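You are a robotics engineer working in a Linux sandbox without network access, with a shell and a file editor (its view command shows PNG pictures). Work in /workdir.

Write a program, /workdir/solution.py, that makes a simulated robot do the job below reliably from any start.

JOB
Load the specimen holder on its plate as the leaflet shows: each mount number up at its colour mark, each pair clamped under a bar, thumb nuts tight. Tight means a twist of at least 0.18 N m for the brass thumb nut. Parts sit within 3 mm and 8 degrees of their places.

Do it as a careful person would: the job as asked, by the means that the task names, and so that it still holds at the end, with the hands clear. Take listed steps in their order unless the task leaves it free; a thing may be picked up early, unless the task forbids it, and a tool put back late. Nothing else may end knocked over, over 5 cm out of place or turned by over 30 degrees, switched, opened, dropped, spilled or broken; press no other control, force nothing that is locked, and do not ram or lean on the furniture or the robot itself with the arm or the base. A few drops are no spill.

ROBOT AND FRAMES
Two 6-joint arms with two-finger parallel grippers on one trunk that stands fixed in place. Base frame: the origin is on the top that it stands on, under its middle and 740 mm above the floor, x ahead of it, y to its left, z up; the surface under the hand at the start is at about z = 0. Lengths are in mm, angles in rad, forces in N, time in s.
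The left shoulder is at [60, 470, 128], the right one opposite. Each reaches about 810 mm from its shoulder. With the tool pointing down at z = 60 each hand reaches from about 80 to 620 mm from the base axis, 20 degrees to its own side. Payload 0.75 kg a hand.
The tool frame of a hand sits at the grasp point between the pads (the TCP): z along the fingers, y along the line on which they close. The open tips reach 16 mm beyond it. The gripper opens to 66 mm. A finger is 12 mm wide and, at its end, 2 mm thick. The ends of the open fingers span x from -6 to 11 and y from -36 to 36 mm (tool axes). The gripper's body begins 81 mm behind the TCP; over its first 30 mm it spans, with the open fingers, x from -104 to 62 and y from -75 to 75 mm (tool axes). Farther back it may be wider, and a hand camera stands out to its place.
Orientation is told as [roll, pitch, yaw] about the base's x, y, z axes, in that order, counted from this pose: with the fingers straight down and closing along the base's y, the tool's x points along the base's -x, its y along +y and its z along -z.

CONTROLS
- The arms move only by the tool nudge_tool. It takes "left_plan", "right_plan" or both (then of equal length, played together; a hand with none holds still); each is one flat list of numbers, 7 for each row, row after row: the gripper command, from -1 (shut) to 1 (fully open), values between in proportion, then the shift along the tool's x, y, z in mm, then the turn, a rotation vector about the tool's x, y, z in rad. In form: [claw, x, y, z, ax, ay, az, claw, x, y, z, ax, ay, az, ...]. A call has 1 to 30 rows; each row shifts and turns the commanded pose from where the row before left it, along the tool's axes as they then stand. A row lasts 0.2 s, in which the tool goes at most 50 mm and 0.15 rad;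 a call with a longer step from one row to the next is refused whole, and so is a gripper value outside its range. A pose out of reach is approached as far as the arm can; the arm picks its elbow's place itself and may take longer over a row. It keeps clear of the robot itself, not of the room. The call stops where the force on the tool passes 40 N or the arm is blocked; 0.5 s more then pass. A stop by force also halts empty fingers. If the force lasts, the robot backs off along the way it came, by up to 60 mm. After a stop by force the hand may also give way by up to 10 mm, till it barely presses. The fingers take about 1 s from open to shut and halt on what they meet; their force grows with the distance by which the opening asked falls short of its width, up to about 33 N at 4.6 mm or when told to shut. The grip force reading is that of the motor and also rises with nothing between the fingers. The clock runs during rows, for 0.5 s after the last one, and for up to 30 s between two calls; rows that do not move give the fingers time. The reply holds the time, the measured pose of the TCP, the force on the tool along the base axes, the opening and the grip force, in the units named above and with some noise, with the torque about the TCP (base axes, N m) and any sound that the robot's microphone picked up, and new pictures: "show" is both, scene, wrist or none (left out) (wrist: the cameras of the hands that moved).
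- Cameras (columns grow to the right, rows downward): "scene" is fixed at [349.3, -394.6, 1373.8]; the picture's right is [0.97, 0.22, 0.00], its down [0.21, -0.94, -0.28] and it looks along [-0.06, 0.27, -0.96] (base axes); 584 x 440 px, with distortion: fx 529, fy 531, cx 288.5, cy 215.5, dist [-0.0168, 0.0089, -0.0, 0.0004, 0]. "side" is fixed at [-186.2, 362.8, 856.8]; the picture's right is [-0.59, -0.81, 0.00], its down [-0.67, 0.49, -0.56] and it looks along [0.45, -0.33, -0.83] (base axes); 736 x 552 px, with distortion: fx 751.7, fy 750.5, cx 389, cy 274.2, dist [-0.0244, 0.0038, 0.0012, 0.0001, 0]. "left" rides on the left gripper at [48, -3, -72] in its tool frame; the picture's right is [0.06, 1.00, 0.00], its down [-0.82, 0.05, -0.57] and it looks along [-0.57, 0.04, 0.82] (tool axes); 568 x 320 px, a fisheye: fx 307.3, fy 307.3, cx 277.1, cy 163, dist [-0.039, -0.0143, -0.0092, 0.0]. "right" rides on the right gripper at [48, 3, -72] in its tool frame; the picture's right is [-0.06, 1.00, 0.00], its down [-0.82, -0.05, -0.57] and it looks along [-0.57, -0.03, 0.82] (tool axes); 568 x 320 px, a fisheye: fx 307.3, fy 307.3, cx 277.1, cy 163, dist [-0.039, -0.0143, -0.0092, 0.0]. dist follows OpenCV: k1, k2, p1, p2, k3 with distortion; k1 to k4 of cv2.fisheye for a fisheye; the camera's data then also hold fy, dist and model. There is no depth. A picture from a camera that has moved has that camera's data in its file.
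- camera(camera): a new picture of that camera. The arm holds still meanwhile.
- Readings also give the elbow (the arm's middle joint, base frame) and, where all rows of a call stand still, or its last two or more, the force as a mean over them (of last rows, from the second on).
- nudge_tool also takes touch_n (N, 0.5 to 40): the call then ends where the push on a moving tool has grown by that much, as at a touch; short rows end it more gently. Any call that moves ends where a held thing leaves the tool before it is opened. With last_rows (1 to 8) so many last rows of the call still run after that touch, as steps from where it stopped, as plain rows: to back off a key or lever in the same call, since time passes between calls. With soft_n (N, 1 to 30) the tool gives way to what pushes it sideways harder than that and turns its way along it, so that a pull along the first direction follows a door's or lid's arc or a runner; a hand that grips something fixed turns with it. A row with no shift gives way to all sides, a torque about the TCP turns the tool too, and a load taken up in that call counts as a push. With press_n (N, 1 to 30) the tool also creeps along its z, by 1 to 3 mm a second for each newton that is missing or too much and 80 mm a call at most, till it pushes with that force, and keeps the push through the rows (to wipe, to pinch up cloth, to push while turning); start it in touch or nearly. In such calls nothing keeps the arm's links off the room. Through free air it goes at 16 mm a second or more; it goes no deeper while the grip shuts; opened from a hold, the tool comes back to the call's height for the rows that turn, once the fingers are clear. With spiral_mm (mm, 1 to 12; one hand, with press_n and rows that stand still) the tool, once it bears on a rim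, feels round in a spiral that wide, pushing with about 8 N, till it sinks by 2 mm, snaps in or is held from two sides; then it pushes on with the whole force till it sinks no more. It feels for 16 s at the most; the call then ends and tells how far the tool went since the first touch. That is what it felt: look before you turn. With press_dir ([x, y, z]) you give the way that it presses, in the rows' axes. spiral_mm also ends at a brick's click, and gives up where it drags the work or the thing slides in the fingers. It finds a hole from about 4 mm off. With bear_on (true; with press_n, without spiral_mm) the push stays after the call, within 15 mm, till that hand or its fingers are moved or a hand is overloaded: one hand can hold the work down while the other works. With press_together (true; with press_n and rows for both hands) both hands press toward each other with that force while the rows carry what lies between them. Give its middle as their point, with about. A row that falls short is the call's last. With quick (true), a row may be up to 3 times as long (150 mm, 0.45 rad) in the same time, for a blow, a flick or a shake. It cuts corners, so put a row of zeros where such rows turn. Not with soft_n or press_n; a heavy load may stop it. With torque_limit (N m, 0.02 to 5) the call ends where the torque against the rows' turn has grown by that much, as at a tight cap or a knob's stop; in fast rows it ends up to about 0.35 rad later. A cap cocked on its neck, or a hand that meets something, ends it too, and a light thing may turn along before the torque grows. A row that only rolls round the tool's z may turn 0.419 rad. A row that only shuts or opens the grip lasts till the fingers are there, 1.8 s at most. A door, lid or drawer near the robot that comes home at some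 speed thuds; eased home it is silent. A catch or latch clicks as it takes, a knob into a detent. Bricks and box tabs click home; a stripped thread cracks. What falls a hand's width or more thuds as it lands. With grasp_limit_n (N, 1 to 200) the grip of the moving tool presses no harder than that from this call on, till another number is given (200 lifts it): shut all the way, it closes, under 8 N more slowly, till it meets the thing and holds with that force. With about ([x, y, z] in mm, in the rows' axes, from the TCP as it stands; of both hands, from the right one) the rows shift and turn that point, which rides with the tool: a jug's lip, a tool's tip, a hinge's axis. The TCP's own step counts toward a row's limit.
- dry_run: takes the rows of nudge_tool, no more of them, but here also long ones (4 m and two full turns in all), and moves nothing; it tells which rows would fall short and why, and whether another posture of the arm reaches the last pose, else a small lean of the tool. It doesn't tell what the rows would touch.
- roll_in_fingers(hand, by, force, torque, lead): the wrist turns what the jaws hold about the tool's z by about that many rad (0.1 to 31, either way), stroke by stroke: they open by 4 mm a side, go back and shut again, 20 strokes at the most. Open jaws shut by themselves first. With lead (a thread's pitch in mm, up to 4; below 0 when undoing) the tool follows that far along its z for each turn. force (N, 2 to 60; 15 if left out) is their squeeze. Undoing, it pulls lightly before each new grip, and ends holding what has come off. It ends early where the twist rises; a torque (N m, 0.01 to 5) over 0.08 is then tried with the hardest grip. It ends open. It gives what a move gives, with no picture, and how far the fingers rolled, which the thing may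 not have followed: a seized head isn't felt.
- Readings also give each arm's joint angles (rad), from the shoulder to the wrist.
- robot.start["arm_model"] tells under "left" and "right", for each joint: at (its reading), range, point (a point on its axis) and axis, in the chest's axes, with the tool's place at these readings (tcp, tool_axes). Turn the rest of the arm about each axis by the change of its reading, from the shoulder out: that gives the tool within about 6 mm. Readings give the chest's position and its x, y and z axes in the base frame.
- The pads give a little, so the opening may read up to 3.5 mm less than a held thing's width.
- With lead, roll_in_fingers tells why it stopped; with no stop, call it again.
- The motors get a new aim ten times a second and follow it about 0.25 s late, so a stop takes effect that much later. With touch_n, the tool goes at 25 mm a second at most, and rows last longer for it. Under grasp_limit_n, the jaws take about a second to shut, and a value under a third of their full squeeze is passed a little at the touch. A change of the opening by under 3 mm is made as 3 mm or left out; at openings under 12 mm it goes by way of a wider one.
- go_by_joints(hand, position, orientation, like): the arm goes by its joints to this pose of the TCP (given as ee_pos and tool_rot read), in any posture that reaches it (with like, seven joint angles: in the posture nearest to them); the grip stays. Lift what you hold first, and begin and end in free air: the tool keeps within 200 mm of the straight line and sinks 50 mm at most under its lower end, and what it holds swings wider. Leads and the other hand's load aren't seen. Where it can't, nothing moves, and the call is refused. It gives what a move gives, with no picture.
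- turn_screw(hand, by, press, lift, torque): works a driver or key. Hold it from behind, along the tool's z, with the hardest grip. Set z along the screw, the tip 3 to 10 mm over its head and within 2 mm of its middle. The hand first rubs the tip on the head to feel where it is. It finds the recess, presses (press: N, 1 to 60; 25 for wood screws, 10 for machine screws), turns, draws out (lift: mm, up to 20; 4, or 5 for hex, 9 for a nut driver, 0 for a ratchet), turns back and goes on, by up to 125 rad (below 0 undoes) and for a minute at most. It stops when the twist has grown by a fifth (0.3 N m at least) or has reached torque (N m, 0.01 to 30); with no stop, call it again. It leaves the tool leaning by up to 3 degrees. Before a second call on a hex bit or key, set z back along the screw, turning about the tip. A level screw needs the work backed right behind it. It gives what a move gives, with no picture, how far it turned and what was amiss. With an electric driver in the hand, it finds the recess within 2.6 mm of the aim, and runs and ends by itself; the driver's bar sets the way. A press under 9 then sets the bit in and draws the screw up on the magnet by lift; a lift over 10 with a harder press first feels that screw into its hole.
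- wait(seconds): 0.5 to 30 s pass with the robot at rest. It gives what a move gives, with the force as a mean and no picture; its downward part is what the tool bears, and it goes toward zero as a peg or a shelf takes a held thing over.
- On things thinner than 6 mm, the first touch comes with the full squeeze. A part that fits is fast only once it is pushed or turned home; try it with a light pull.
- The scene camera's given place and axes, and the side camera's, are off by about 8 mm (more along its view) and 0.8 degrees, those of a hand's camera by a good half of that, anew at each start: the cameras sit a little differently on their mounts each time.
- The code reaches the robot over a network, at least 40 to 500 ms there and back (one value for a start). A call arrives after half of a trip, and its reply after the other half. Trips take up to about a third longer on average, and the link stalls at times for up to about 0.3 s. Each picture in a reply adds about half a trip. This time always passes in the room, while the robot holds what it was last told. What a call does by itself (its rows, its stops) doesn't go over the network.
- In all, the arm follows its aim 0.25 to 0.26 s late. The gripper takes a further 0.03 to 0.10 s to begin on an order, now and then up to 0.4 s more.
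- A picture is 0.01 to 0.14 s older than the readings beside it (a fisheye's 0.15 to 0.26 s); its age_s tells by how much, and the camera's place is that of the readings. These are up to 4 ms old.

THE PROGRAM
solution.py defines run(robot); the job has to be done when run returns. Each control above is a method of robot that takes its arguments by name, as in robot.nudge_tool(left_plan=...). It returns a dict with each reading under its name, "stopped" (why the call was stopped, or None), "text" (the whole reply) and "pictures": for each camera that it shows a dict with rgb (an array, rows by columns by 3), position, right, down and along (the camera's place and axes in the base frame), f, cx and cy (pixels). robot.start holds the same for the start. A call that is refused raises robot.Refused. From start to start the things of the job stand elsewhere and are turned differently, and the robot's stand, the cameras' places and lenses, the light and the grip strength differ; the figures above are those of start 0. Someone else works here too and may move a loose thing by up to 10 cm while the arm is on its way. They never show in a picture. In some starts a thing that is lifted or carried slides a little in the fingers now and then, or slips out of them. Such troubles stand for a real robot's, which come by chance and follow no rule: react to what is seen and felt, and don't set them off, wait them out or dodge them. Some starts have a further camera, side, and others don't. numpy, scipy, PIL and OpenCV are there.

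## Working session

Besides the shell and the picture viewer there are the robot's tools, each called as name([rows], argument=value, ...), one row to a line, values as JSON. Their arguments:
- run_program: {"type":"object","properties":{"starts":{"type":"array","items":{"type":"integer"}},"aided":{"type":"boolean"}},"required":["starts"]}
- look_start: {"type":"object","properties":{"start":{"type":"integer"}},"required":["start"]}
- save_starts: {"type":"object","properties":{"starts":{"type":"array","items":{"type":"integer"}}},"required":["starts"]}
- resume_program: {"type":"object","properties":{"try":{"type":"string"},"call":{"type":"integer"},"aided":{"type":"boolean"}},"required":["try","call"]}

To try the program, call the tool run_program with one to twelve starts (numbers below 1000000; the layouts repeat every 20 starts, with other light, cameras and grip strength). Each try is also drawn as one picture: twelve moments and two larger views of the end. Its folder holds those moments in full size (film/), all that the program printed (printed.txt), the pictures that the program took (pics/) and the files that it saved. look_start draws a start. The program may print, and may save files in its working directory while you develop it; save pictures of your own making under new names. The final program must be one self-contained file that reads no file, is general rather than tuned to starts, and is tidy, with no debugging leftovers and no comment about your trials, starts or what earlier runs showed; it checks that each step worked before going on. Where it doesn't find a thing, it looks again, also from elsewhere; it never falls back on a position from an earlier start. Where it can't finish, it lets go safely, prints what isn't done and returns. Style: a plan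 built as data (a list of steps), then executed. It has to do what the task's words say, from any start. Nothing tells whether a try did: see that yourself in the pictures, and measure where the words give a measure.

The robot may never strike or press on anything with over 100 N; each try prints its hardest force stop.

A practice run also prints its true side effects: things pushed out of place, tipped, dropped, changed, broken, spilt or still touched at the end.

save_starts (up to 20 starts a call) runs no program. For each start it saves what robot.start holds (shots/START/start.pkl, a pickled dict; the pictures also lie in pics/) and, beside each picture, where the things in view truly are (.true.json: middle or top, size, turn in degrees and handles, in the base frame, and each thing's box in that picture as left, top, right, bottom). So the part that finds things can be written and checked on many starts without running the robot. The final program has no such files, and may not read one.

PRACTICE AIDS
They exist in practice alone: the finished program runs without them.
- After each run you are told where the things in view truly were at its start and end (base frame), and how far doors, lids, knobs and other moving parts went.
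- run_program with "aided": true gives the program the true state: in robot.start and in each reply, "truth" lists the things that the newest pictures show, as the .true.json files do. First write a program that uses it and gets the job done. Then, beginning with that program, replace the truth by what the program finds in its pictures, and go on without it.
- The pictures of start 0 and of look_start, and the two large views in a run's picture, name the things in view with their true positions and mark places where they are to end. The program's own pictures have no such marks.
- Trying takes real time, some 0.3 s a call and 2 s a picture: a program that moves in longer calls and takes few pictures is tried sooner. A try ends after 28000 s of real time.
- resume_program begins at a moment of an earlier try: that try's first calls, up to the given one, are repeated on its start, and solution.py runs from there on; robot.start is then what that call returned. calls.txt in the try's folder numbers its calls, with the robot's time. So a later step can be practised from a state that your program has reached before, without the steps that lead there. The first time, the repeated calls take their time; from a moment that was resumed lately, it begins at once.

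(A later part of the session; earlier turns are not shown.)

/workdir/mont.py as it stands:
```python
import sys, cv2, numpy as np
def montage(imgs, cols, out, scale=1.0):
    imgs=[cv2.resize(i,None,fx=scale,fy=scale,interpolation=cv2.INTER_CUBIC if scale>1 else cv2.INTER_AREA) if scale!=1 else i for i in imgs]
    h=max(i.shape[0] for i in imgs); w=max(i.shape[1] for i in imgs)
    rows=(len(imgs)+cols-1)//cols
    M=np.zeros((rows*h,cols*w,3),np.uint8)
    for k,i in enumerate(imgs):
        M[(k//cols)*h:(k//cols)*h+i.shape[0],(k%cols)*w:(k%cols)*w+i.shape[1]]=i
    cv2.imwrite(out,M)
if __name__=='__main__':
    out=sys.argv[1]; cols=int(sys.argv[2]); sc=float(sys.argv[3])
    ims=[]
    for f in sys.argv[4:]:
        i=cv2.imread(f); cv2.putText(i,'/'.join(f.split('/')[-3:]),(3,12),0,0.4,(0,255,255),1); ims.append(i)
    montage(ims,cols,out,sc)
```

```bash
cd /workdir; ls -R runs/002_start0 | head -40; cut -c1-260 runs/002_start0/printed.txt | head -135 | grep -v '^left_' ; head -5 runs/002_start0/calls.txt
```

```text
runs/002_start0:
calls.txt
film
film.png
log.pkl
pics
printed.txt
solution.py

runs/002_start0/film:
00_0s.png
01_5s.png
02_16s.png
03_21s.png
04_26s.png
05_31s.png
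06_41s.png
07_46s.png
08_51s.png
09_57s.png
10_67s.png
11_69s.png

runs/002_start0/pics:
000_left.json
000_left.png
000_right.json
000_right.png
000_scene.json
000_scene.png
000_side.json
000_side.png
091_right.json
091_right.png
/workdir/runs/002_start0 ['.link', 'solution.py', 'printed.txt', 'pics'] 3.13.15 (main, Aug  5 2026, 12:25:43) [GCC 15.3.0] 2 True
['Refused', 'start']
0.0 [287.4, -24.0, 221.2] [-0.016, 0.009, 0.003] [-0.2, 0.2, -0.1] [0.02, -0.01, -0.01] [1.1, 0.578, 0.0, 0.744, 0.002, 1.838, 1.096] None
0.8 [287.4, -24.0, 221.2] [-0.016, 0.009, 0.003] [0.6, 1.2, 1.2] [-0.04, 0.04, 0.01] [1.1, 0.578, 0.0, 0.744, 0.002, 1.838, 1.096] None
clock: 0.8
right_ee_pos: [287.4, -24.0, 221.2]
right_tool_rot: [-0.016, 0.009, 0.003]
right_ft_force: [0.6, 1.2, 1.2]
right_mean force: [0.23, 0.16, 0.25]
right_torque: [-0.04, 0.04, 0.01]
right_finger_gap: 66.0
right_grasp_force: 0.0
right_joint angles: [1.1, 0.578, 0.0, 0.744, 0.002, 1.838, 1.096]
right_elbow: [157.0, -279.9, 347.0]
right joints allow a turn about the tool's z of: [1.92, -4.014]
chest position: [-0.1, 0.2, 128.1]
chest axes: [[1.0, 0.0, 0.0], [0.0, 1.0, 0.0], [0.0, 0.0, 1.0]]
dict_keys(['stopped', 'text', 'clock', 'left_ee_pos', 'left_tool_rot', 'left_ft_force', 'left_mean force', 'left_torque', 'left_finger_gap', 'left_grasp_force', 'left_joint angles', 'left_elbow', 'right_ee_pos', 'right_tool_rot', 'right_ft_force', 'right_mean 
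1.7 [287.4, -24.0, 221.2] [-0.016, 0.009, 0.003] [-0.1, 0.4, 0.4] [-0.01, 0.03, 0.02] [1.1, 0.578, 0.0, 0.744, 0.002, 1.838, 1.096] None
2.9 [288.7, -22.8, 141.2] [-0.027, 0.014, 0.002] [2.3, 6.4, 0.5] [-0.06, 0.06, 0.01] [1.098, 0.555, 0.0, 1.052, 0.002, 1.566, 1.094] None
4.2 [288.7, -22.9, 140.7] [-0.027, 0.014, 0.002] [2.8, 4.9, 0.9] [-0.08, 0.07, 0.0] [1.098, 0.553, 0.0, 1.056, 0.002, 1.564, 1.094] None
5.4 [288.7, -23.1, 140.4] [-0.027, 0.014, 0.002] [3.0, 5.7, 1.2] [-0.07, 0.04, -0.02] [1.098, 0.553, 0.0, 1.058, 0.002, 1.56, 1.094] None
axis 0
6.2 [288.4, -24.0, 139.1] [-0.028, 0.014, 0.002] [3.3, 6.5, 0.2] [-0.03, 0.08, 0.02] [1.098, 0.55, 0.0, 1.068, 0.002, 1.555, 1.094] None
7.1 [286.9, -24.1, 139.8] [-0.028, 0.014, 0.004] [4.1, 5.4, 1.1] [-0.05, 0.05, 0.0] [1.1, 0.546, 0.0, 1.073, 0.002, 1.555, 1.096] None
7.9 [284.4, -25.1, 139.2] [-0.028, 0.014, 0.002] [2.9, 5.6, 1.2] [-0.06, 0.02, 0.02] [1.103, 0.539, 0.0, 1.086, 0.002, 1.548, 1.1] None
8.8 [283.8, -24.8, 139.5] [-0.028, 0.014, 0.002] [2.4, 5.7, 0.8] [-0.06, 0.03, 0.01] [1.105, 0.538, 0.0, 1.086, 0.002, 1.548, 1.101] None
9.6 [281.7, -23.8, 139.7] [-0.028, 0.014, 0.002] [3.3, 5.7, 0.6] [-0.01, 0.07, 0.0] [1.11, 0.538, 0.0, 1.087, 0.002, 1.548, 1.107] None
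10.5 [279.6, -24.6, 139.3] [-0.028, 0.014, 0.002] [3.2, 5.2, 1.0] [-0.01, 0.08, -0.02] [1.112, 0.531, 0.0, 1.098, 0.002, 1.543, 1.11] None
11.3 [278.1, -25.1, 139.5] [-0.028, 0.014, 0.002] [2.7, 6.0, 1.1] [-0.08, 0.03, -0.01] [1.115, 0.525, 0.0, 1.107, 0.0, 1.541, 1.112] None
12.2 [275.8, -25.6, 140.4] [-0.028, 0.014, 0.002] [3.1, 4.6, 0.5] [-0.08, 0.05, 0.02] [1.119, 0.52, 0.0, 1.114, 0.0, 1.539, 1.115] None
13.0 [275.7, -25.5, 140.3] [-0.026, 0.014, 0.002] [3.4, 5.8, 0.4] [-0.05, 0.05, -0.01] [1.119, 0.52, 0.0, 1.115, 0.0, 1.538, 1.115] None
13.9 [275.7, -25.5, 140.5] [-0.026, 0.012, 0.002] [-0.3, 0.5, -1.8] [0.09, -0.01, 0.02] [1.119, 0.52, 0.0, 1.115, 0.0, 1.538, 1.115] None
14.7 [276.8, -26.3, 140.4] [-0.028, 0.014, 0.003] [-0.4, -1.2, -2.2] [0.08, 0.01, 0.0] [1.117, 0.518, 0.0, 1.114, 0.0, 1.539, 1.112] None
15.6 [278.6, -26.1, 142.0] [-0.023, 0.012, 0.003] [-0.5, -2.8, -1.8] [0.13, 0.0, 0.0] [1.114, 0.518, 0.0, 1.11, 0.0, 1.539, 1.108] None
16.4 [279.7, -26.1, 143.0] [-0.021, 0.011, 0.003] [-1.9, -2.5, -1.8] [0.11, 0.0, -0.05] [1.112, 0.518, 0.0, 1.107, 0.0, 1.539, 1.107] None
17.3 [281.7, -26.0, 145.0] [-0.017, 0.009, 0.004] [-1.3, -3.5, -1.7] [0.1, -0.01, -0.04] [1.108, 0.518, 0.0, 1.1, 0.0, 1.543, 1.103] None
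18.1 [282.7, -25.9, 146.1] [-0.016, 0.007, 0.004] [-2.7, -4.7, -1.4] [0.1, -0.04, -0.01] [1.107, 0.518, 0.0, 1.096, 0.0, 1.543, 1.101] None
18.9 [283.5, -25.8, 146.9] [-0.014, 0.007, 0.003] [-2.2, -3.9, -2.1] [0.07, -0.04, -0.03] [1.105, 0.518, 0.0, 1.093, 0.0, 1.545, 1.1] None
19.8 [284.4, -25.8, 147.4] [-0.012, 0.005, 0.004] [-1.3, -4.9, -1.4] [0.09, -0.03, -0.03] [1.103, 0.518, 0.0, 1.091, 0.0, 1.545, 1.098] None
20.6 [286.8, -25.5, 147.7] [-0.01, 0.005, 0.004] [-3.1, -3.8, -2.0] [0.1, -0.06, -0.02] [1.098, 0.524, 0.0, 1.082, 0.0, 1.548, 1.094] None
21.5 [287.6, -25.2, 148.0] [-0.01, 0.005, 0.005] [-1.5, -4.5, -2.2] [0.1, -0.01, -0.01] [1.098, 0.527, 0.0, 1.077, 0.0, 1.55, 1.093] None
22.3 [289.5, -24.7, 148.1] [-0.01, 0.005, 0.004] [-2.2, -5.4, -1.5] [0.08, -0.04, -0.01] [1.094, 0.532, 0.0, 1.066, 0.0, 1.555, 1.089] None
23.2 [289.6, -24.7, 148.1] [-0.01, 0.005, 0.004] [-1.4, -2.8, -1.5] [0.03, -0.02, 0.01] [1.094, 0.532, 0.0, 1.066, 0.0, 1.555, 1.089] None
24.0 [289.6, -24.6, 148.1] [-0.01, 0.005, 0.004] [-1.3, -1.3, -1.2] [0.05, -0.02, 0.02] [1.094, 0.532, 0.0, 1.066, 0.0, 1.555, 1.089] None
24.9 [289.6, -24.7, 148.1] [-0.01, 0.005, 0.004] [1.3, 2.6, 1.1] [-0.03, 0.0, -0.01] [1.094, 0.534, 0.0, 1.066, 0.0, 1.555, 1.091] None
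25.7 [288.5, -24.7, 146.7] [-0.014, 0.007, 0.003] [1.1, 3.0, 1.3] [-0.1, 0.04, 0.0] [1.096, 0.532, 0.0, 1.07, 0.0, 1.555, 1.093] None
axis 1
26.6 [287.1, -24.4, 146.1] [-0.016, 0.007, 0.003] [0.4, 0.1, -0.1] [0.01, 0.0, -0.01] [1.1, 0.532, 0.0, 1.072, 0.0, 1.555, 1.096] None
27.4 [286.6, -24.1, 146.2] [-0.016, 0.007, 0.002] [-0.3, -1.9, -0.8] [0.03, 0.0, 0.01] [1.101, 0.532, 0.0, 1.072, 0.0, 1.555, 1.098] None
28.3 [286.9, -23.3, 148.0] [-0.012, 0.005, 0.002] [-2.0, -4.6, -1.3] [0.05, -0.01, 0.02] [1.101, 0.534, 0.0, 1.066, 0.0, 1.555, 1.098] None
29.1 [286.8, -21.0, 149.1] [-0.012, 0.005, 0.002] [-2.7, -4.7, -1.0] [0.05, -0.02, 0.01] [1.103, 0.541, 0.0, 1.049, 0.0, 1.566, 1.1] None
30.1 [287.1, -20.1, 148.1] [-0.012, 0.005, 0.002] [-2.2, -5.3, -2.3] [0.05, -0.03, -0.03] [1.103, 0.546, 0.0, 1.042, 0.0, 1.567, 1.101] None
31.1 [287.2, -17.4, 147.8] [-0.012, 0.005, 0.002] [-2.6, -3.6, -1.9] [0.09, -0.02, 0.02] [1.105, 0.557, 0.0, 1.026, 0.0, 1.571, 1.103] None
32.0 [287.8, -16.3, 147.3] [-0.012, 0.005, 0.002] [-2.5, -4.7, -1.5] [0.09, -0.04, 0.0] [1.107, 0.562, 0.0, 1.018, 0.0, 1.574, 1.103] None
32.9 [288.4, -14.7, 147.3] [-0.012, 0.005, 0.002] [-3.3, -5.2, -1.7] [0.08, -0.05, 0.0] [1.107, 0.569, 0.0, 1.007, 0.0, 1.578, 1.103] None
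33.7 [288.1, -14.5, 147.3] [-0.01, 0.005, 0.002] [-0.4, 0.5, -0.2] [0.04, -0.02, 0.01] [1.107, 0.569, 0.0, 1.007, 0.0, 1.578, 1.105] None
34.6 [287.4, -14.9, 146.3] [-0.012, 0.005, 0.002] [2.2, 2.8, 1.4] [-0.05, 0.05, 0.01] [1.107, 0.569, 0.0, 1.011, 0.0, 1.576, 1.105] None
35.4 [286.7, -16.7, 141.9] [-0.021, 0.01, 0.002] [3.0, 4.2, 1.5] [-0.12, 0.06, 0.01] [1.107, 0.569, 0.0, 1.026, 0.0, 1.571, 1.105] None
36.2 [286.3, -17.9, 139.5] [-0.026, 0.012, 0.002] [2.7, 5.4, 1.8] [-0.1, 0.03, 0.02] [1.107, 0.569, 0.0, 1.035, 0.0, 1.569, 1.105] None
37.1 [285.9, -18.6, 137.8] [-0.03, 0.014, 0.004] [3.5, 6.2, 1.8] [-0.1, 0.06, -0.03] [1.107, 0.567, 0.0, 1.042, 0.0, 1.564, 1.103] None
37.9 [286.7, -20.0, 138.1] [-0.028, 0.014, 0.004] [3.4, 7.2, 0.7] [-0.09, 0.04, -0.01] [1.105, 0.564, 0.0, 1.049, 0.0, 1.562, 1.1] None
38.8 [286.1, -22.0, 137.8] [-0.028, 0.014, 0.004] [3.1, 5.8, 1.2] [-0.05, 0.06, 0.0] [1.103, 0.553, 0.0, 1.065, 0.0, 1.553, 1.1] None
39.6 [286.0, -22.4, 138.7] [-0.026, 0.012, 0.003] [3.8, 6.3, 1.6] [-0.04, 0.03, 0.0] [1.103, 0.55, 0.0, 1.068, 0.0, 1.553, 1.1] None
40.5 [286.2, -24.9, 138.9] [-0.028, 0.014, 0.003] [4.1, 5.3, 0.3] [-0.05, 0.05, 0.0] [1.101, 0.543, 0.0, 1.08, 0.0, 1.55, 1.096] None
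41.3 [285.9, -26.5, 139.4] [-0.028, 0.014, 0.003] [2.8, 5.8, 1.2] [-0.05, 0.05, -0.03] [1.1, 0.536, 0.0, 1.089, 0.0, 1.546, 1.094] None
42.2 [285.7, -27.7, 139.2] [-0.028, 0.014, 0.003] [3.1, 6.0, 1.3] [-0.08, 0.04, -0.04] [1.1, 0.531, 0.0, 1.1, 0.0, 1.543, 1.094] None
43.0 [285.8, -29.7, 139.6] [-0.028, 0.014, 0.005] [3.5, 6.4, 1.6] [-0.08, 0.01, 0.04] [1.098, 0.524, 0.0, 1.112, 0.0, 1.538, 1.093] None
43.9 [285.8, -29.9, 139.6] [-0.028, 0.014, 0.005] [1.2, 3.1, 0.1] [-0.05, 0.05, -0.01] [1.098, 0.522, 0.0, 1.112, 0.0, 1.538, 1.093] None
44.7 [285.8, -29.9, 139.8] [-0.028, 0.014, 0.005] [0.4, -0.1, -1.6] [0.03, -0.03, 0.01] [1.098, 0.522, 0.0, 1.112, 0.0, 1.538, 1.093] None
45.5 [285.9, -29.1, 140.9] [-0.024, 0.012, 0.005] [-1.2, -2.5, -1.2] [0.1, -0.06, 0.03] [1.098, 0.522, 0.0, 1.108, 0.0, 1.538, 1.093] None
46.4 [286.8, -27.4, 145.1] [-0.016, 0.007, 0.003] [-1.9, -4.6, -1.6] [0.08, -0.05, 0.02] [1.098, 0.522, 0.0, 1.093, 0.0, 1.545, 1.093] None
axis 2
47.2 [286.8, -27.2, 145.2] [-0.016, 0.007, 0.003] [-1.6, -2.3, -1.7] [0.02, -0.02, 0.0] [1.098, 0.522, 0.0, 1.093, 0.0, 1.545, 1.093] None
48.1 [286.8, -27.2, 145.3] [-0.016, 0.007, 0.003] [-1.6, -2.3, -0.3] [-0.07, 0.1, 0.03] [1.098, 0.522, 0.0, 1.093, 0.0, 1.545, 1.093] None
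48.9 [287.4, -26.3, 145.3] [-0.011, 0.005, 0.003] [0.5, -0.1, 0.6] [-0.11, 0.07, -0.02] [1.098, 0.522, 0.0, 1.093, 0.0, 1.539, 1.093] None
49.8 [287.4, -26.2, 145.2] [-0.011, 0.003, 0.003] [0.2, -1.1, 0.3] [-0.11, 0.04, -0.01] [1.098, 0.524, 0.0, 1.093, 0.0, 1.538, 1.093] None
50.6 [287.8, -25.2, 144.7] [-0.007, 0.002, 0.002] [0.2, 1.1, 1.6] [-0.1, 0.04, 0.03] [1.098, 0.524, 0.0, 1.093, 0.0, 1.532, 1.094] None
51.5 [288.0, -24.3, 144.3] [-0.003, 0.0, 0.003] [0.9, 0.7, 1.2] [-0.1, 0.04, -0.02] [1.098, 0.524, 0.0, 1.093, 0.0, 1.529, 1.094] None
52.3 [287.6, -24.6, 141.5] [-0.005, 0.002, 0.003] [0.4, 2.1, 2.1] [-0.08, 0.03, -0.03] [1.098, 0.525, 0.0, 1.101, 0.0, 1.522, 1.094] None
53.2 [287.7, -24.5, 140.2] [-0.003, 0.002, 0.003] [1.0, 0.5, 2.2] [-0.08, 0.05, 0.0] [1.098, 0.525, 0.0, 1.107, 0.0, 1.515, 1.094] None
54.0 [287.7, -24.6, 139.8] [-0.005, 0.002, 0.003] [0.8, 1.4, 1.6] [-0.04, 0.03, -0.01] [1.098, 0.525, 0.0, 1.107, 0.0, 1.515, 1.094] None
54.8 [287.7, -24.5, 139.5] [-0.005, 0.002, 0.003] [0.5, 1.5, 1.3] [0.02, 0.01, 0.0] [1.098, 0.525, 0.0, 1.108, 0.0, 1.515, 1.094] None
55.7 [287.3, -25.6, 139.6] [-0.01, 0.005, 0.003] [-2.7, -4.2, -2.1] [0.07, -0.05, -0.02] [1.098, 0.525, 0.0, 1.107, 0.0, 1.52, 1.094] None
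56.5 [287.0, -26.1, 139.7] [-0.014, 0.005, 0.003] [-1.8, -2.8, -1.3] [0.06, -0.04, 0.0] [1.098, 0.525, 0.0, 1.107, 0.0, 1.524, 1.094] None
57.4 [286.5, -26.9, 139.9] [-0.016, 0.007, 0.003] [-2.1, -4.2, -1.2] [0.07, -0.03, 0.01] [1.098, 0.525, 0.0, 1.107, 0.0, 1.529, 1.094] None
58.3 [286.9, -26.3, 142.1] [-0.016, 0.007, 0.003] [-1.6, -3.4, -1.9] [0.08, -0.03, 0.02] [1.098, 0.525, 0.0, 1.098, 0.0, 1.534, 1.094] None
59.2 [286.7, -26.7, 143.3] [-0.018, 0.007, 0.003] [-2.2, -4.0, -1.7] [0.07, -0.06, -0.01] [1.098, 0.525, 0.0, 1.094, 0.0, 1.541, 1.094] None
60.1 [286.6, -26.3, 145.3] [-0.016, 0.007, 0.003] [-2.6, -3.3, -1.4] [0.12, -0.04, -0.01] [1.098, 0.525, 0.0, 1.087, 0.0, 1.546, 1.094] None
61.0 [286.8, -26.3, 146.6] [-0.016, 0.007, 0.003] [-1.8, -4.4, -2.4] [0.07, -0.03, -0.03] [1.098, 0.525, 0.0, 1.082, 0.0, 1.552, 1.094] None
61.8 [286.8, -26.2, 148.3] [-0.016, 0.007, 0.003] [-2.6, -3.2, -1.2] [0.08, -0.04, -0.01] [1.098, 0.525, 0.0, 1.077, 0.0, 1.557, 1.094] None
62.7 [287.1, -25.9, 150.1] [-0.016, 0.007, 0.003] [-0.9, -3.7, -2.6] [0.09, -0.03, 0.03] [1.1, 0.525, 0.0, 1.07, 0.0, 1.562, 1.094] None
63.5 [287.0, -26.0, 150.3] [-0.016, 0.007, 0.003] [-1.9, -3.1, -0.4] [0.1, -0.04, 0.0] [1.1, 0.525, 0.0, 1.07, 0.0, 1.564, 1.094] None
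64.4 [287.0, -26.0, 150.4] [-0.016, 0.007, 0.003] [-0.1, -2.0, -0.7] [0.01, 0.02, -0.03] [1.1, 0.527, 0.0, 1.07, 0.0, 1.564, 1.094] None
65.2 [287.1, -25.8, 150.4] [-0.016, 0.007, 0.003] [-0.9, -0.9, 0.1] [-0.08, 0.07, -0.01] [1.1, 0.527, 0.0, 1.07, 0.0, 1.562, 1.094] None
66.0 [287.4, -24.9, 150.4] [-0.01, 0.005, 0.003] [0.1, 1.6, 0.5] [-0.1, 0.08, 0.0] [1.1, 0.527, 0.0, 1.07, 0.0, 1.559, 1.094] None
66.9 [287.7, -24.9, 148.3] [-0.009, 0.004, 0.003] [1.6, 2.2, 1.0] [-0.07, 0.03, 0.04] [1.1, 0.527, 0.0, 1.075, 0.0, 1.55, 1.094] None
taken dict_keys(['stopped', 'text', 'taken', 'truth', 'pictures'])
right hand would fall short: row 1 (row 1: the arm is stretched; short by 331.0 mm and 0.0 rad; no clear posture reaches the last pose from here) {'stopped': None, 'right hand would fall short': 'row 1 (row 1: the arm is stretched; short by 331.0 mm and 0.0 ra
clock: 69.0
right_ee_pos: [287.6, -25.1, 147.9]
right_tool_rot: [-0.01, 0.004, 0.003]
right_ft_force: [1.2, 2.1, 1.0]
right_mean force: [0.95, 2.11, 1.36]
right_torque: [-0.11, 0.04, 0.01]
right_finger_gap: 66.0
right_grasp_force: 0.2
right_joint angles: [1.1, 0.527, 0.0, 1.077, 0.0, 1.55, 1.094]
right_elbow: [152.0, -290.0, 357.0]
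chest position: [-0.1, 0.2, 128.1]
chest axes: [[1.0, 0.0, 0.0], [0.0, 1.0, 0.0], [0.0, 0.0, 1.0]]
1 0.8 s nudge_tool
2 1.7 s nudge_tool
3 2.9 s nudge_tool
4 4.2 s nudge_tool
5 5.4 s nudge_tool
```

```bash
cd /workdir; cat > kin.py <<'EOF'
import numpy as np
from scipy.spatial.transform import Rotation as Rot
R0=np.diag([-1.,1,-1])
def rv(v): return Rot.from_rotvec(v).as_matrix()
def logr(R): return Rot.from_matrix(R).as_rotvec()
def rpy(r): return Rot.from_euler('xyz',r).as_matrix()@R0
LIVE=[0,1,3,4,5,6]
class Kin:
    def __init__(s,start,hand):
        m=start['arm_model'][hand]
        s.at=np.array(m['at'])[LIVE]; s.pt=np.array(m['point'])[LIVE]+[0,0,128.]; s.ax=np.array(m['axis'])[LIVE]
        s.ax/=np.linalg.norm(s.ax,axis=1)[:,None]
        s.rng=np.array(m['range'])[LIVE]
        s.p=np.array(m['tcp'])+[0,0,128.]; s.R=Rot.from_matrix(np.array(m['tool_axes']).T).as_matrix()
    def fk(s,q,full=False):
        R=np.eye(3); t=np.zeros(3); P=[];A=[]
        for i in range(6):
            P.append(R@s.pt[i]+t); A.append(R@s.ax[i])
            r=rv(s.ax[i]*(q[i]-s.at[i])); t=t+R@(s.pt[i]-r@s.pt[i]); R=R@r
        p=R@s.p+t; P=np.array(P);A=np.array(A)
        J=np.vstack([np.cross(A,p-P).T,A.T])
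        if full: return p,R@s.R,J,P,A
        return p,R@s.R,J
    def ik(s,p,R,q):
        q=np.array(q,float)
        for _ in range(40):
            a,B,J=s.fk(q); e=np.r_[p-a,logr(R@B.T)*200]; J=J.copy(); J[3:]*=200
            d=np.linalg.solve(J.T@J+1.0*np.eye(6),J.T@e); q+=d*min(1,0.4/np.abs(d).max()) if np.abs(d).max()>0 else 0
            if np.abs(e).max()<1e-3: break
        return q
EOF
cat > t1.py <<'EOF'
import pickle,numpy as np
from kin import *
np.set_printoptions(precision=3,suppress=True,linewidth=200)
st=pickle.load(open('shots/0/start.pkl','rb'))
K=Kin(st,'right')
log=pickle.load(open('runs/002_start0/log.pkl','rb'))
pc=np.array(st['right_ee_pos']); Rc=rpy(st['right_tool_rot']); qc=K.at
for n,k,r in log[:60]:
    if n!='nudge_tool': continue
    for row in np.array(k['right_plan']).reshape(-1,7):
        pc=pc+Rc@row[1:4]; Rc=Rc@rv(row[4:])
    qc=K.ik(pc,Rc,qc)
    q=np.array(r['right_joint angles'])[LIVE]
    p,R,J=K.fk(q)
    qi=K.ik(np.array(r['right_ee_pos']),rpy(r['right_tool_rot']),q)
    F=np.array(r.get('right_mean force',r['right_ft_force']))
    tau=J.T@np.r_[F/1000,r['right_torque']]
    print(np.round(p-r['right_ee_pos'],1),np.round((qc-qi)*1000,1),np.round(tau,2))
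EOF
python3 t1.py
```

```text
[-0.5  0.6 -0.3] [-0.  0. -0. -0.  0. -0.] [-0.06 -0.05 -0.05 -0.01  0.01 -0.01]
[-0.5  0.6 -0.3] [-0.  0. -0. -0.  0. -0.] [ 0.1   0.07 -0.02  0.06 -0.06 -0.02]
[-0.3  0.1 -0.1] [  1.1 -24.1  23.7   0.6 -11.7   0.2] [ 0.44 -0.08 -1.49  0.2  -1.26 -0.01]
[-0.5 -0.2  0.3] [  1.2 -23.8  21.5   0.6  -9.8   0.3] [ 0.06 -0.28 -1.49  0.05 -1.14 -0.  ]
[-0.3  0.3 -0.1] [  1.4 -23.1  19.3   0.6  -8.3   0.5] [ 0.04 -0.25 -1.52  0.03 -1.2   0.02]
[-0.5  0.2 -0.2] [  4.1 -22.9  14.7   1.1  -4.7   3.2] [ 0.03  0.04 -1.55  0.06 -1.39 -0.02]
[-0.4 -0.2 -0.4] [  4.2 -22.4  15.9   1.1  -6.5   5.3] [-0.6  -0.41 -1.68 -0.22 -1.26 -0.  ]
[ 0.1  0.1 -0.1] [  3.4 -16.8   4.4   1.   -0.6   2.5] [-0.01 -0.47 -1.65 -0.02 -1.19 -0.02]
[-0.2  0.3  0. ] [  4.7 -19.5  10.    1.   -3.4   3.8] [ 0.22 -0.26 -1.5   0.08 -1.16 -0.01]
[-0.5  0.2 -0.4] [  2.8 -22.1  14.9   0.9  -5.7   1.9] [-0.21 -0.18 -1.55 -0.03 -1.27 -0.  ]
[0.1 0.1 0.2] [  2.5 -18.1   6.6   0.9  -1.6   1.6] [-0.3  -0.38 -1.57 -0.04 -1.16  0.02]
[-0.1 -0.4  0.3] [  2.9 -16.2   4.    0.9  -0.8   2. ] [ 0.1  -0.38 -1.67  0.04 -1.22  0.01]
[-0.1 -0.1 -0.2] [  1.9 -12.6   1.    0.8  -1.4   1. ] [-0.37 -0.09 -1.25 -0.15 -1.   -0.02]
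[-0.  -0.2 -0.4] [-0.7 -8.6 -5.8 -0.1  3.3 -1.5] [-0.27 -0.05 -1.52 -0.08 -1.27  0.01]
[-0.  -0.2 -0.6] [ -4.1  -5.1 -10.9   1.6   5.8  -5.1] [ 0.26  0.81  0.37  0.13 -0.16 -0.02]
[-0.2  0.2  0.8] [ -3.8  -3.6 -13.8   0.8   4.5  -3.6] [-0.08  1.    0.85  0.01  0.17 -0.  ]
[-0.3  0.1  0.4] [ -3.2  -0.  -14.3   0.4   6.7  -3.1] [-0.39  0.73  1.01 -0.1   0.42 -0.  ]
[-0.2  0.2  0.3] [ -3.9   2.9 -15.7   0.4   7.5  -3.9] [0.25 0.75 1.1  0.17 0.51 0.05]
[-0.1 -0.1  0.3] [ -3.1   5.8 -13.8   0.4   7.1  -2.1] [-0.24  0.69  1.2  -0.04  0.64  0.04]
[-0.3  0.3  0.4] [ -4.6   8.1 -14.    1.7   6.8  -3.7] [0.14 0.49 1.46 0.07 0.97 0.01]
[-0.1  0.   0.5] [ -5.5  10.8 -15.7   0.8   7.6  -5.6] [0.08 0.88 1.49 0.04 0.81 0.03]
[ 0.1 -0.1  0.6] [ -6.9  14.3 -19.9   1.6  11.   -6. ] [-0.55  0.5   1.37 -0.19  0.89  0.03]
[ 0.5 -0.2  0. ] [ -5.2  13.1 -16.9   0.7  10.9  -4.3] [0.49 0.79 1.49 0.2  0.84 0.02]
[ 0.   0.1 -0.3] [ -6.7  13.5 -16.5   0.7  10.2  -4.8] [-0.37  0.91  1.54 -0.11  0.84  0.01]
[ 0.6 -0.1  0.4] [ -6.4  10.9 -11.8   0.7   8.1  -5.5] [-0.27  0.54  1.56 -0.1   1.07  0.01]
[ 0.5 -0.1  0.4] [-3.6  7.7 -6.5  0.7  5.9 -2.7] [-0.01  0.65  1.06 -0.01  0.59 -0.01]
[ 0.5 -0.2  0.4] [-1.1  4.4 -0.9  0.8  3.7 -0.1] [ 0.3   0.51  0.67  0.12  0.29 -0.02]
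[ 0.5 -0.  -0.6] [1.7 1.8 3.4 0.8 2.  2.6] [ 0.01 -0.47 -0.91 -0.01 -0.55  0.01]
[ 0.3 -0.4  0.6] [ 2.3 -3.   6.6  0.9 -1.   2.3] [ 0.2  -0.48 -0.94  0.07 -0.52 -0.  ]
[-0.3 -0.1  0.6] [ 0.6  2.7 -4.8  1.8  3.   0.5] [-0.17  0.05 -0.04 -0.06 -0.06  0.01]
[-0.2 -0.2  0.5] [  0.8   8.3 -13.8   1.8   6.4  -0.3] [-0.29  0.34  0.59 -0.11  0.34 -0.01]
[ 0.1  0.2 -0.5] [  2.   14.5 -18.1   1.8   9.    0.9] [-0.13  0.5   1.38 -0.05  0.95 -0.02]
[-0.1 -0.4 -0. ] [ 1.1 11.8 -9.9  1.8  3.5  0. ] [ 0.16  0.34  1.36  0.06  1.02 -0.01]
[ 0.2 -0.1  0.5] [  2.1  13.5 -16.1   1.8   8.    1.1] [-0.25  0.98  1.8  -0.09  1.08  0.03]
[0.4 0.1 0. ] [ 1.2  8.6 -8.8  1.8  5.6  0.2] [ 0.38  0.79  1.37  0.16  0.78 -0.02]
[-0.6  0.4  0.4] [  2.6   9.  -11.2   1.8   7.5   1.6] [0.07 0.56 1.43 0.03 0.96 0.  ]
[-0.5  0.2  0.1] [ 3.6  7.5 -8.5  1.8  6.4  2.6] [0.32 0.65 1.65 0.12 1.13 0.  ]
[-0.2  0.   0.1] [ 1.9  2.8 -0.6  0.9  4.9  0.9] [ 0.31  0.06 -0.04  0.12 -0.1  -0.01]
[ 0.4  0.1 -0.1] [-0.6 -1.8  3.9  1.8  3.3 -1.6] [-0.35 -0.58 -1.06 -0.12 -0.63 -0.01]
[ 0.1  0.  -0.1] [-1.4 -8.7  0.7  1.3  3.  -2.4] [-0.4  -0.56 -1.36 -0.16 -0.88 -0.01]
[-0.1 -0.1 -0.4] [ -2.6 -14.1   1.7   1.7   2.1  -3.5] [ 0.02 -0.74 -1.69 -0.02 -1.09 -0.02]
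[0.  0.2 0.2] [ -4.  -20.6   6.9   1.8  -1.   -2.9] [-0.21 -0.72 -1.91 -0.06 -1.29  0.03]
[-0.4  0.1 -0.6] [ -2.4 -20.9   8.2   1.   -0.3  -1.3] [ 0.09 -0.18 -1.8   0.03 -1.49  0.01]
[0.4 0.1 0.4] [ -3.  -17.8   1.8   1.    3.   -1.9] [-0.08 -0.46 -1.69  0.   -1.23 -0.  ]
[ 0.2 -0.1  0.2] [ -4.5 -19.3   7.3   1.8   1.8  -4.5] [-0.28 -0.67 -1.99 -0.1  -1.41 -0.  ]
[-0.1  0.1 -0.1] [ -3.  -18.1   5.7   1.   -0.6  -2.9] [-0.63 -0.01 -1.44 -0.23 -1.24 -0.  ]
[0.1 0.4 0.3] [ -3.4 -17.    5.3   1.   -1.3  -3.4] [ 0.04 -0.46 -1.68  0.05 -1.21  0.03]
[-0.5 -0.  -0.3] [ -4.1 -17.7   5.8   1.   -1.   -4. ] [-0.06 -0.48 -1.76 -0.01 -1.25  0.04]
[-0.5  0.  -0.8] [ -3.5 -15.9   4.    1.1  -1.   -1.4] [-0.06 -0.64 -1.99 -0.07 -1.37 -0.04]
[-0.5  0.2  0.2] [-2.  -9.7 -6.3  1.1  3.1  0.1] [ 0.16  0.06 -0.68  0.09 -0.59  0.01]
[-0.5  0.2  0. ] [ -0.6  -4.1 -14.9   1.1   6.1   1.5] [-0.19  0.75  0.41 -0.09 -0.07 -0.01]
[-0.2  0.2  0.1] [  0.3   2.3 -21.8   1.1  11.    2.3] [-0.    0.44  0.84 -0.02  0.43 -0.03]
[-0.3  0.1  0.3] [  1.4   8.7 -18.2   1.8  10.5   1.3] [-0.18  0.62  1.44 -0.09  0.89 -0.02]
[-0.3 -0.1  0.2] [  1.2   8.1 -11.9   1.8   4.7   1.2] [0.19 0.77 1.07 0.07 0.52 0.  ]
[-0.3 -0.1  0.1] [ 1.2  8.3 -6.8  1.8 -0.5  1.2] [ 0.22  0.21  0.79  0.13  0.66 -0.03]
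[-0.3  0.1  0.1] [ 1.7  8.4 -2.1  1.3 -0.1  1.6] [-0.26 -0.17 -0.08 -0.08  0.1   0.02]
[-0.2  0.2 -0.8] [ 0.9  9.   1.6  3.1 -3.4  0.7] [-0.35 -0.05  0.22 -0.15  0.29  0.01]
[-0.1  0.2 -0.3] [ 1.1  8.   6.6  2.1 -3.4 -0.1] [ 0.19 -0.68 -0.6   0.05 -0.1  -0.03]
[-0.  -0.1  0.1] [ 0.6  8.2 10.   2.1 -2.5  0.5] [-0.26 -0.48 -0.47 -0.11 -0.1   0.02]
[ 0.3 -0.1  0. ] [ 0.5  7.6  6.7  1.2 -1.3  0.4] [ 0.27 -0.94 -0.99  0.11 -0.32  0.03]
```

```bash
cd /workdir; python3 -c "import matplotlib; print(matplotlib.__version__)"; pip list 2>/dev/null | head -40; which gcc cc g++
```

```text
Traceback (most recent call last):
  File "<string>", line 1, in <module>
    import matplotlib; print(matplotlib.__version__)
    ^^^^^^^^^^^^^^^^^
ModuleNotFoundError: No module named 'matplotlib'
which: no gcc in (/usr/local/sbin:/usr/local/bin:/usr/sbin:/usr/bin:/sbin:/bin)
which: no cc in (/usr/local/sbin:/usr/local/bin:/usr/sbin:/usr/bin:/sbin:/bin)
which: no g++ in (/usr/local/sbin:/usr/local/bin:/usr/sbin:/usr/bin:/sbin:/bin)
```

```bash
cd /workdir; cat > dev.py <<'EOF'
import numpy as np, pickle, time
from kin import *
class Dev:
    def __init__(s,robot):
        s.robot=robot; s.log=[]; s.r=dict(robot.start); s.log.append(('start',{},robot.start))
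        s.K={h:Kin(robot.start,h) for h in('left','right')}
        s.pc={h:np.array(s.r[h+'_ee_pos']) for h in s.K}; s.Rc={h:rpy(s.r[h+'_tool_rot']) for h in s.K}
        s.g={h:1. for h in s.K}
    def call(s,name,**k):
        t=time.time(); r=getattr(s.robot,name)(**k); r['real']=time.time()-t
        r['cmd']={h:(s.pc[h].copy(),s.Rc[h].copy()) for h in s.K}
        s.log.append((name,k,r)); s.r.update({a:b for a,b in r.items() if a!='pictures'}); 
        if r.get('stopped'): print('STOP',name,r['stopped'])
        return r
    def pose(s,h): return np.array(s.r[h+'_ee_pos']),rpy(s.r[h+'_tool_rot'])
    def q(s,h):
        p,R=s.pose(h); return s.K[h].ik(p,R,np.array(s.r[h+'_joint angles'])[LIVE])
    def rows(s,h,p,R,step=30,n=None,g=None):
        if g is not None: s.g[h]=g
        p0,R0_=s.pc[h],s.Rc[h]; w=logr(R0_.T@R)
        n=n or max(1,int(np.ceil(max(np.linalg.norm(p-p0)/step,np.linalg.norm(w)/0.12))))
        out=[]
        for i in range(n):
            out+=[s.g[h]]+list((R0_@rv(w*i/n)).T@(p-p0)/n)+list(w/n)
        s.pc[h]=np.array(p,float); s.Rc[h]=R
        return [float(x) for x in out]
    def move(s,h,p,R,step=30,g=None,still=0,n=None,**k):
        rows=s.rows(h,np.array(p,float),R,step,n=n,g=g)+[s.g[h],0,0,0,0,0,0]*still
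        while len(rows)>210:
            s.call('nudge_tool',**{h+'_plan':rows[:210]}); rows=rows[210:]
        return s.call('nudge_tool',**{h+'_plan':rows},**k)
    def snap(s,c): return s.call('camera',camera=c)['pictures'][c]
    def save(s): pickle.dump(s.log,open('log.pkl','wb'))
EOF
cat > plot.py <<'EOF'
import cv2,numpy as np
COL=[(200,0,0),(0,0,220),(0,150,0),(0,140,220),(180,0,180),(100,100,0)]
def panel(series,title,w=480,h=300):
    im=np.full((h,w,3),255,np.uint8)
    X=np.concatenate([np.asarray(a,float) for a,b in series]);Y=np.concatenate([np.asarray(b,float) for a,b in series])
    x0,x1,y0,y1=X.min(),X.max()+1e-9,Y.min(),Y.max()+1e-9
    for k,(a,b) in enumerate(series):
        P=np.c_[40+(np.asarray(a)-x0)/(x1-x0)*(w-50),h-20-(np.asarray(b)-y0)/(y1-y0)*(h-45)].astype(np.int32)
        cv2.polylines(im,[P],False,COL[k%6],1,cv2.LINE_AA)
        for p in P: cv2.circle(im,tuple(int(v) for v in p),2,COL[k%6],-1)
    for t,p in((title,(60,14)),('%.3g'%y1,(0,28)),('%.3g'%y0,(0,h-20)),('%.3g'%x0,(40,h-4)),('%.3g'%x1,(w-45,h-4))): cv2.putText(im,t,p,0,0.42,(0,0,0),1,cv2.LINE_AA)
    return im
EOF
cat > solution.py <<'EOF'
import sys; sys.path.insert(0,'/workdir')
from dev import *
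def run(robot):
    D=Dev(robot)
    D.move('left',[320,200,130],rpy([0,0,0])); D.move('right',[320,-80,130],rpy([0,0,0]))
    qc={h:D.K[h].ik(D.pc[h],D.Rc[h],D.q(h)) for h in D.K}
    for j in range(6):
        for d in [1]*10+[-1]*20+[1]*20+[-1]*10:
            k={}
            for h in D.K:
                qc[h][j]+=d*0.004
                p,R,_=D.K[h].fk(qc[h]); k[h+'_plan']=D.rows(h,p,R)
            r=D.call('nudge_tool',**k); r['tag']=j; r['qc']={h:qc[h].copy() for h in D.K}
    D.save()
EOF
```

```text
(no output)
```

run_program(starts=[0])

```text
start 0: the program ran to its end; ended at 312 s after 362 calls; force stops 0; side effects: none; picture: runs/003_start0/film.png
truly, at the start (base frame, mm): six-place holder disc middle [320.0, 160.0, 41.0], turned -90.0 degrees; red bolt section mount middle [254.0, -186.0, 23.0], turned -54.0 degrees; red bolt section mount middle [424.0, -277.0, 23.0], turned 18.0 degrees; mount clamp bar middle [265.0, 300.0, 25.0], turned -90.0 degrees; green bolt section mount middle [357.0, -225.0, 23.0], turned -34.0 degrees; green bolt section mount middle [248.0, -335.0, 23.0], turned -45.0 degrees; mount clamp bar middle [320.0, 300.0, 25.0], turned -90.0 degrees; black bolt section mount middle [380.0, -165.0, 23.0], turned 109.0 degrees; black bolt section mount middle [270.0, -235.0, 23.0], turned -90.0 degrees; mount clamp bar middle [375.0, 300.0, 25.0], turned -90.0 degrees; brass thumb nut middle [231.0, -418.0, 20.0], turned -14.0 degrees; brass thumb nut middle [320.0, -365.0, 20.0], turned -90.0 degrees; brass thumb nut middle [419.0, -410.0, 20.0], turned -91.0 degrees; loading plate middle [320.0, -35.0, 26.0], turned -90.0 degrees; specimen holder work board middle [310.0, -35.0, 10.0], turned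 -90.0 degrees; specimen holder leaflet middle [545.0, -35.0, 133.0], turned -90.0 degrees
truly, at the end (base frame, mm): six-place holder disc middle [320.0, 160.0, 41.0], turned -90.0 degrees; red bolt section mount middle [254.0, -186.0, 23.0], turned -54.0 degrees; red bolt section mount middle [424.0, -277.0, 23.0], turned 18.0 degrees; mount clamp bar middle [265.0, 300.0, 25.0], turned -90.0 degrees; green bolt section mount middle [357.0, -225.0, 23.0], turned -34.0 degrees; green bolt section mount middle [248.0, -335.0, 23.0], turned -45.0 degrees; mount clamp bar middle [320.0, 300.0, 25.0], turned -90.0 degrees; black bolt section mount middle [380.0, -165.0, 23.0], turned 109.0 degrees; black bolt section mount middle [270.0, -235.0, 23.0], turned -90.0 degrees; mount clamp bar middle [375.0, 300.0, 25.0], turned -90.0 degrees; brass thumb nut middle [231.0, -418.0, 20.0], turned -14.0 degrees; brass thumb nut middle [320.0, -365.0, 20.0], turned -90.0 degrees; brass thumb nut middle [419.0, -410.0, 20.0], turned -91.0 degrees; loading plate middle [320.0, -35.0, 26.0], turned -90.0 degrees; specimen holder work board middle [310.0, -35.0, 10.0], turned -90.0 degrees; specimen holder leaflet middle [545.0, -35.0, 133.0], turned -90.0 degrees
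```

```bash
cd /workdir; cat > t2.py <<'EOF'
import pickle,numpy as np,sys
from kin import *
from plot import *
from mont import montage
np.set_printoptions(precision=1,suppress=True,linewidth=200)
log=pickle.load(open(sys.argv[1]+'/log.pkl','rb'))
st=log[0][2]; ims=[]
print('real per call',np.mean([r['real'] for n,k,r in log[1:]]))
for h in('left','right'):
  K=Kin(st,h)
  for j in range(6):
    L=[r for n,k,r in log if r.get('tag')==j]
    qc=np.array([r['qc'][h] for r in L]); q=np.array([K.ik(np.array(r[h+'_ee_pos']),rpy(r[h+'_tool_rot']),r['qc'][h]) for r in L])
    x=(qc[:,j]-qc[-1,j])*1000
    ims.append(panel([(x,(q[:,i]-qc[-1,i])*1000) for i in [j]+[i for i in range(6) if i!=j]],f'{h} j{j}',440,300))
montage(ims,4,'v/p.png')
EOF
python3 t2.py runs/003_start0
```

```text
real per call 0.6992898593291393
```

View /workdir/v/p.png

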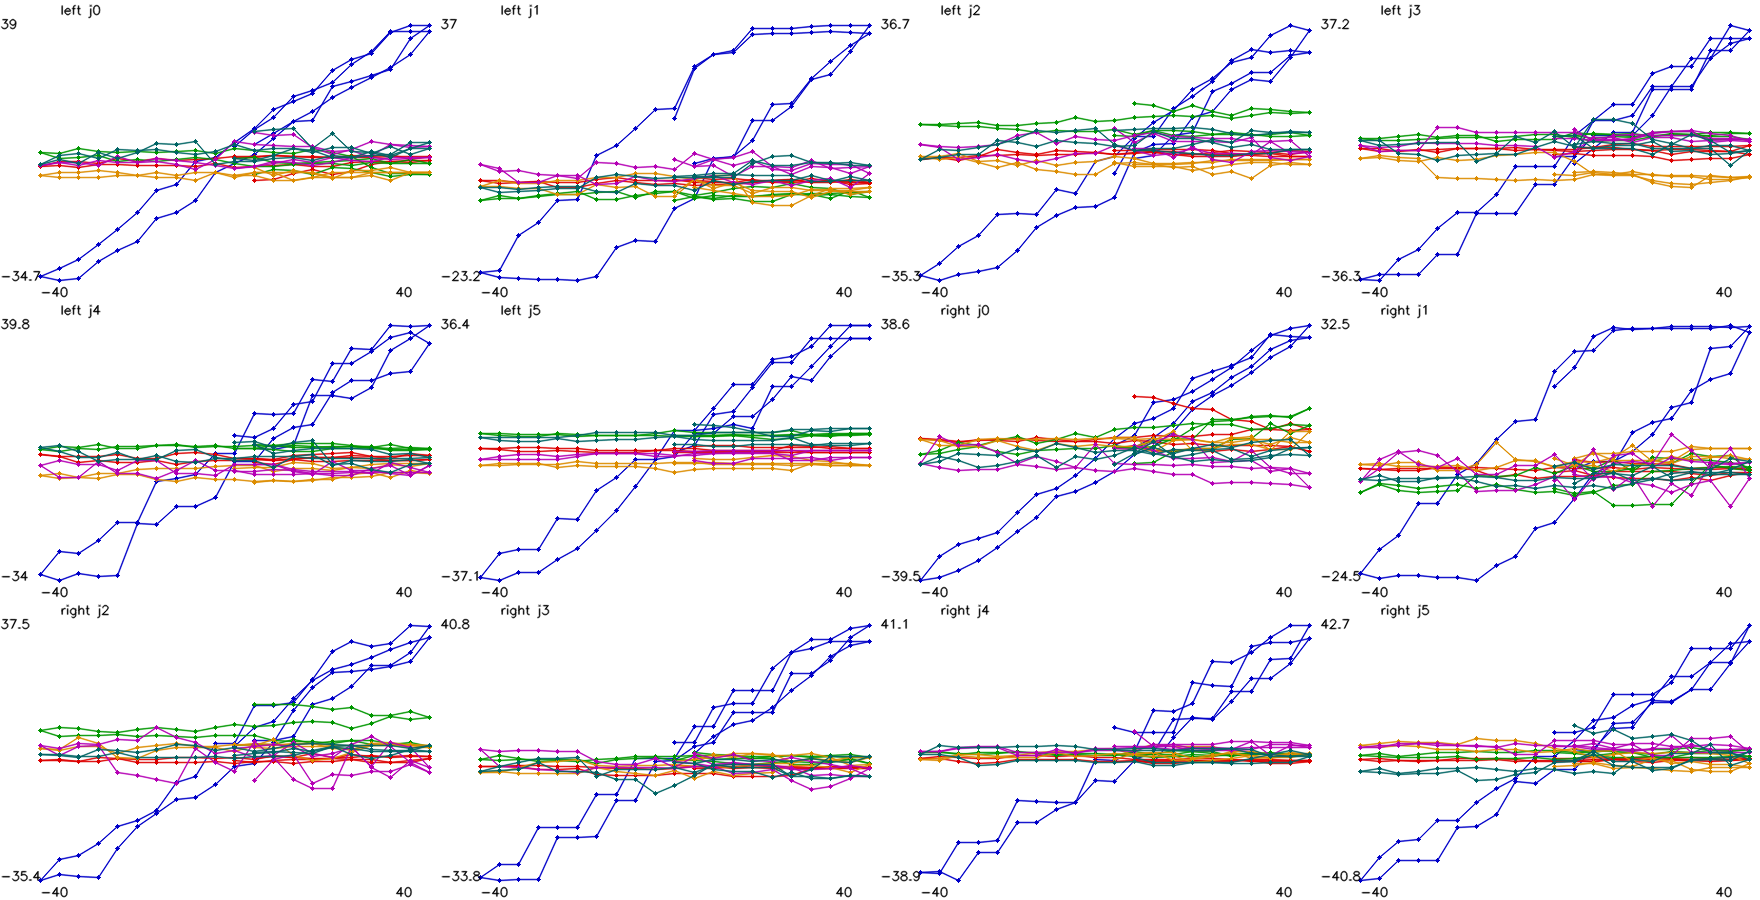

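```bash
cd /workdir; cat > solution.py <<'EOF'
import sys; sys.path.insert(0,'/workdir')
from dev import *
def run(robot):
    D=Dev(robot)
    T=robot.start['truth']
    dy=[t for t in T if 'disc' in t['name']][0]['centre'][1]-160
    D.move('right',[250,-380,250],rpy([0,0,0]))
    def look(h,p,r,g=1):
        D.move(h,[p[0],p[1]+dy,p[2]],rpy(r),g=g,still=1); D.snap(h)
    L='left'
    look(L,[290,290,160],[0,0,0]); look(L,[290,300,80],[0,0,0])
    look(L,[290,160,180],[0,0,0]); look(L,[290,160,110],[0,0,0]); look(L,[310,160,95],[0,0.5,0]); look(L,[300,160,150],[0,0.6,0])
    look(L,[320,160,110],[0,0,-0.8]);look(L,[320,160,110],[0,0,-1.57]); look(L,[320,160,110],[0,0,0.8]); look(L,[260,160,90],[0,0,0])
    look(L,[240,160,70],[0,-0.3,0])
    look(L,[290,-20,130],[0,0,0]); look(L,[290,0,100],[0,0,-0.8]); look(L,[300,10,90],[0,0,-1.57]); look(L,[300,0,130],[0,0.6,0])
    for g in (0.5,0,-0.5,-1): look(L,[290,0,120],[0,0,0],g)
    D.move(L,[250,380,250],rpy([0,0,0]),g=1)
    R='right'
    look(R,[290,-380,140],[0,0,0]);look(R,[290,-230,160],[0,0,0]); look(R,[250,-235,80],[0,0,0]); look(R,[300,-365,60],[0,0,0]); look(R,[260,-365,50],[0,-0.4,0])
    look(R,[290,-100,140],[0,0,0]); look(R,[290,-70,100],[0,0,0.8]); look(R,[300,-80,90],[0,0,1.57]);look(R,[300,-80,130],[0,0.6,0])
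    for g in (0.5,0,-0.5,-1): look(R,[290,-80,120],[0,0,0],g)
    D.move(R,[250,-380,250],rpy([0,0,0]),g=1)
    D.snap('scene')
    D.save()
EOF
```

```text
(no output)
```

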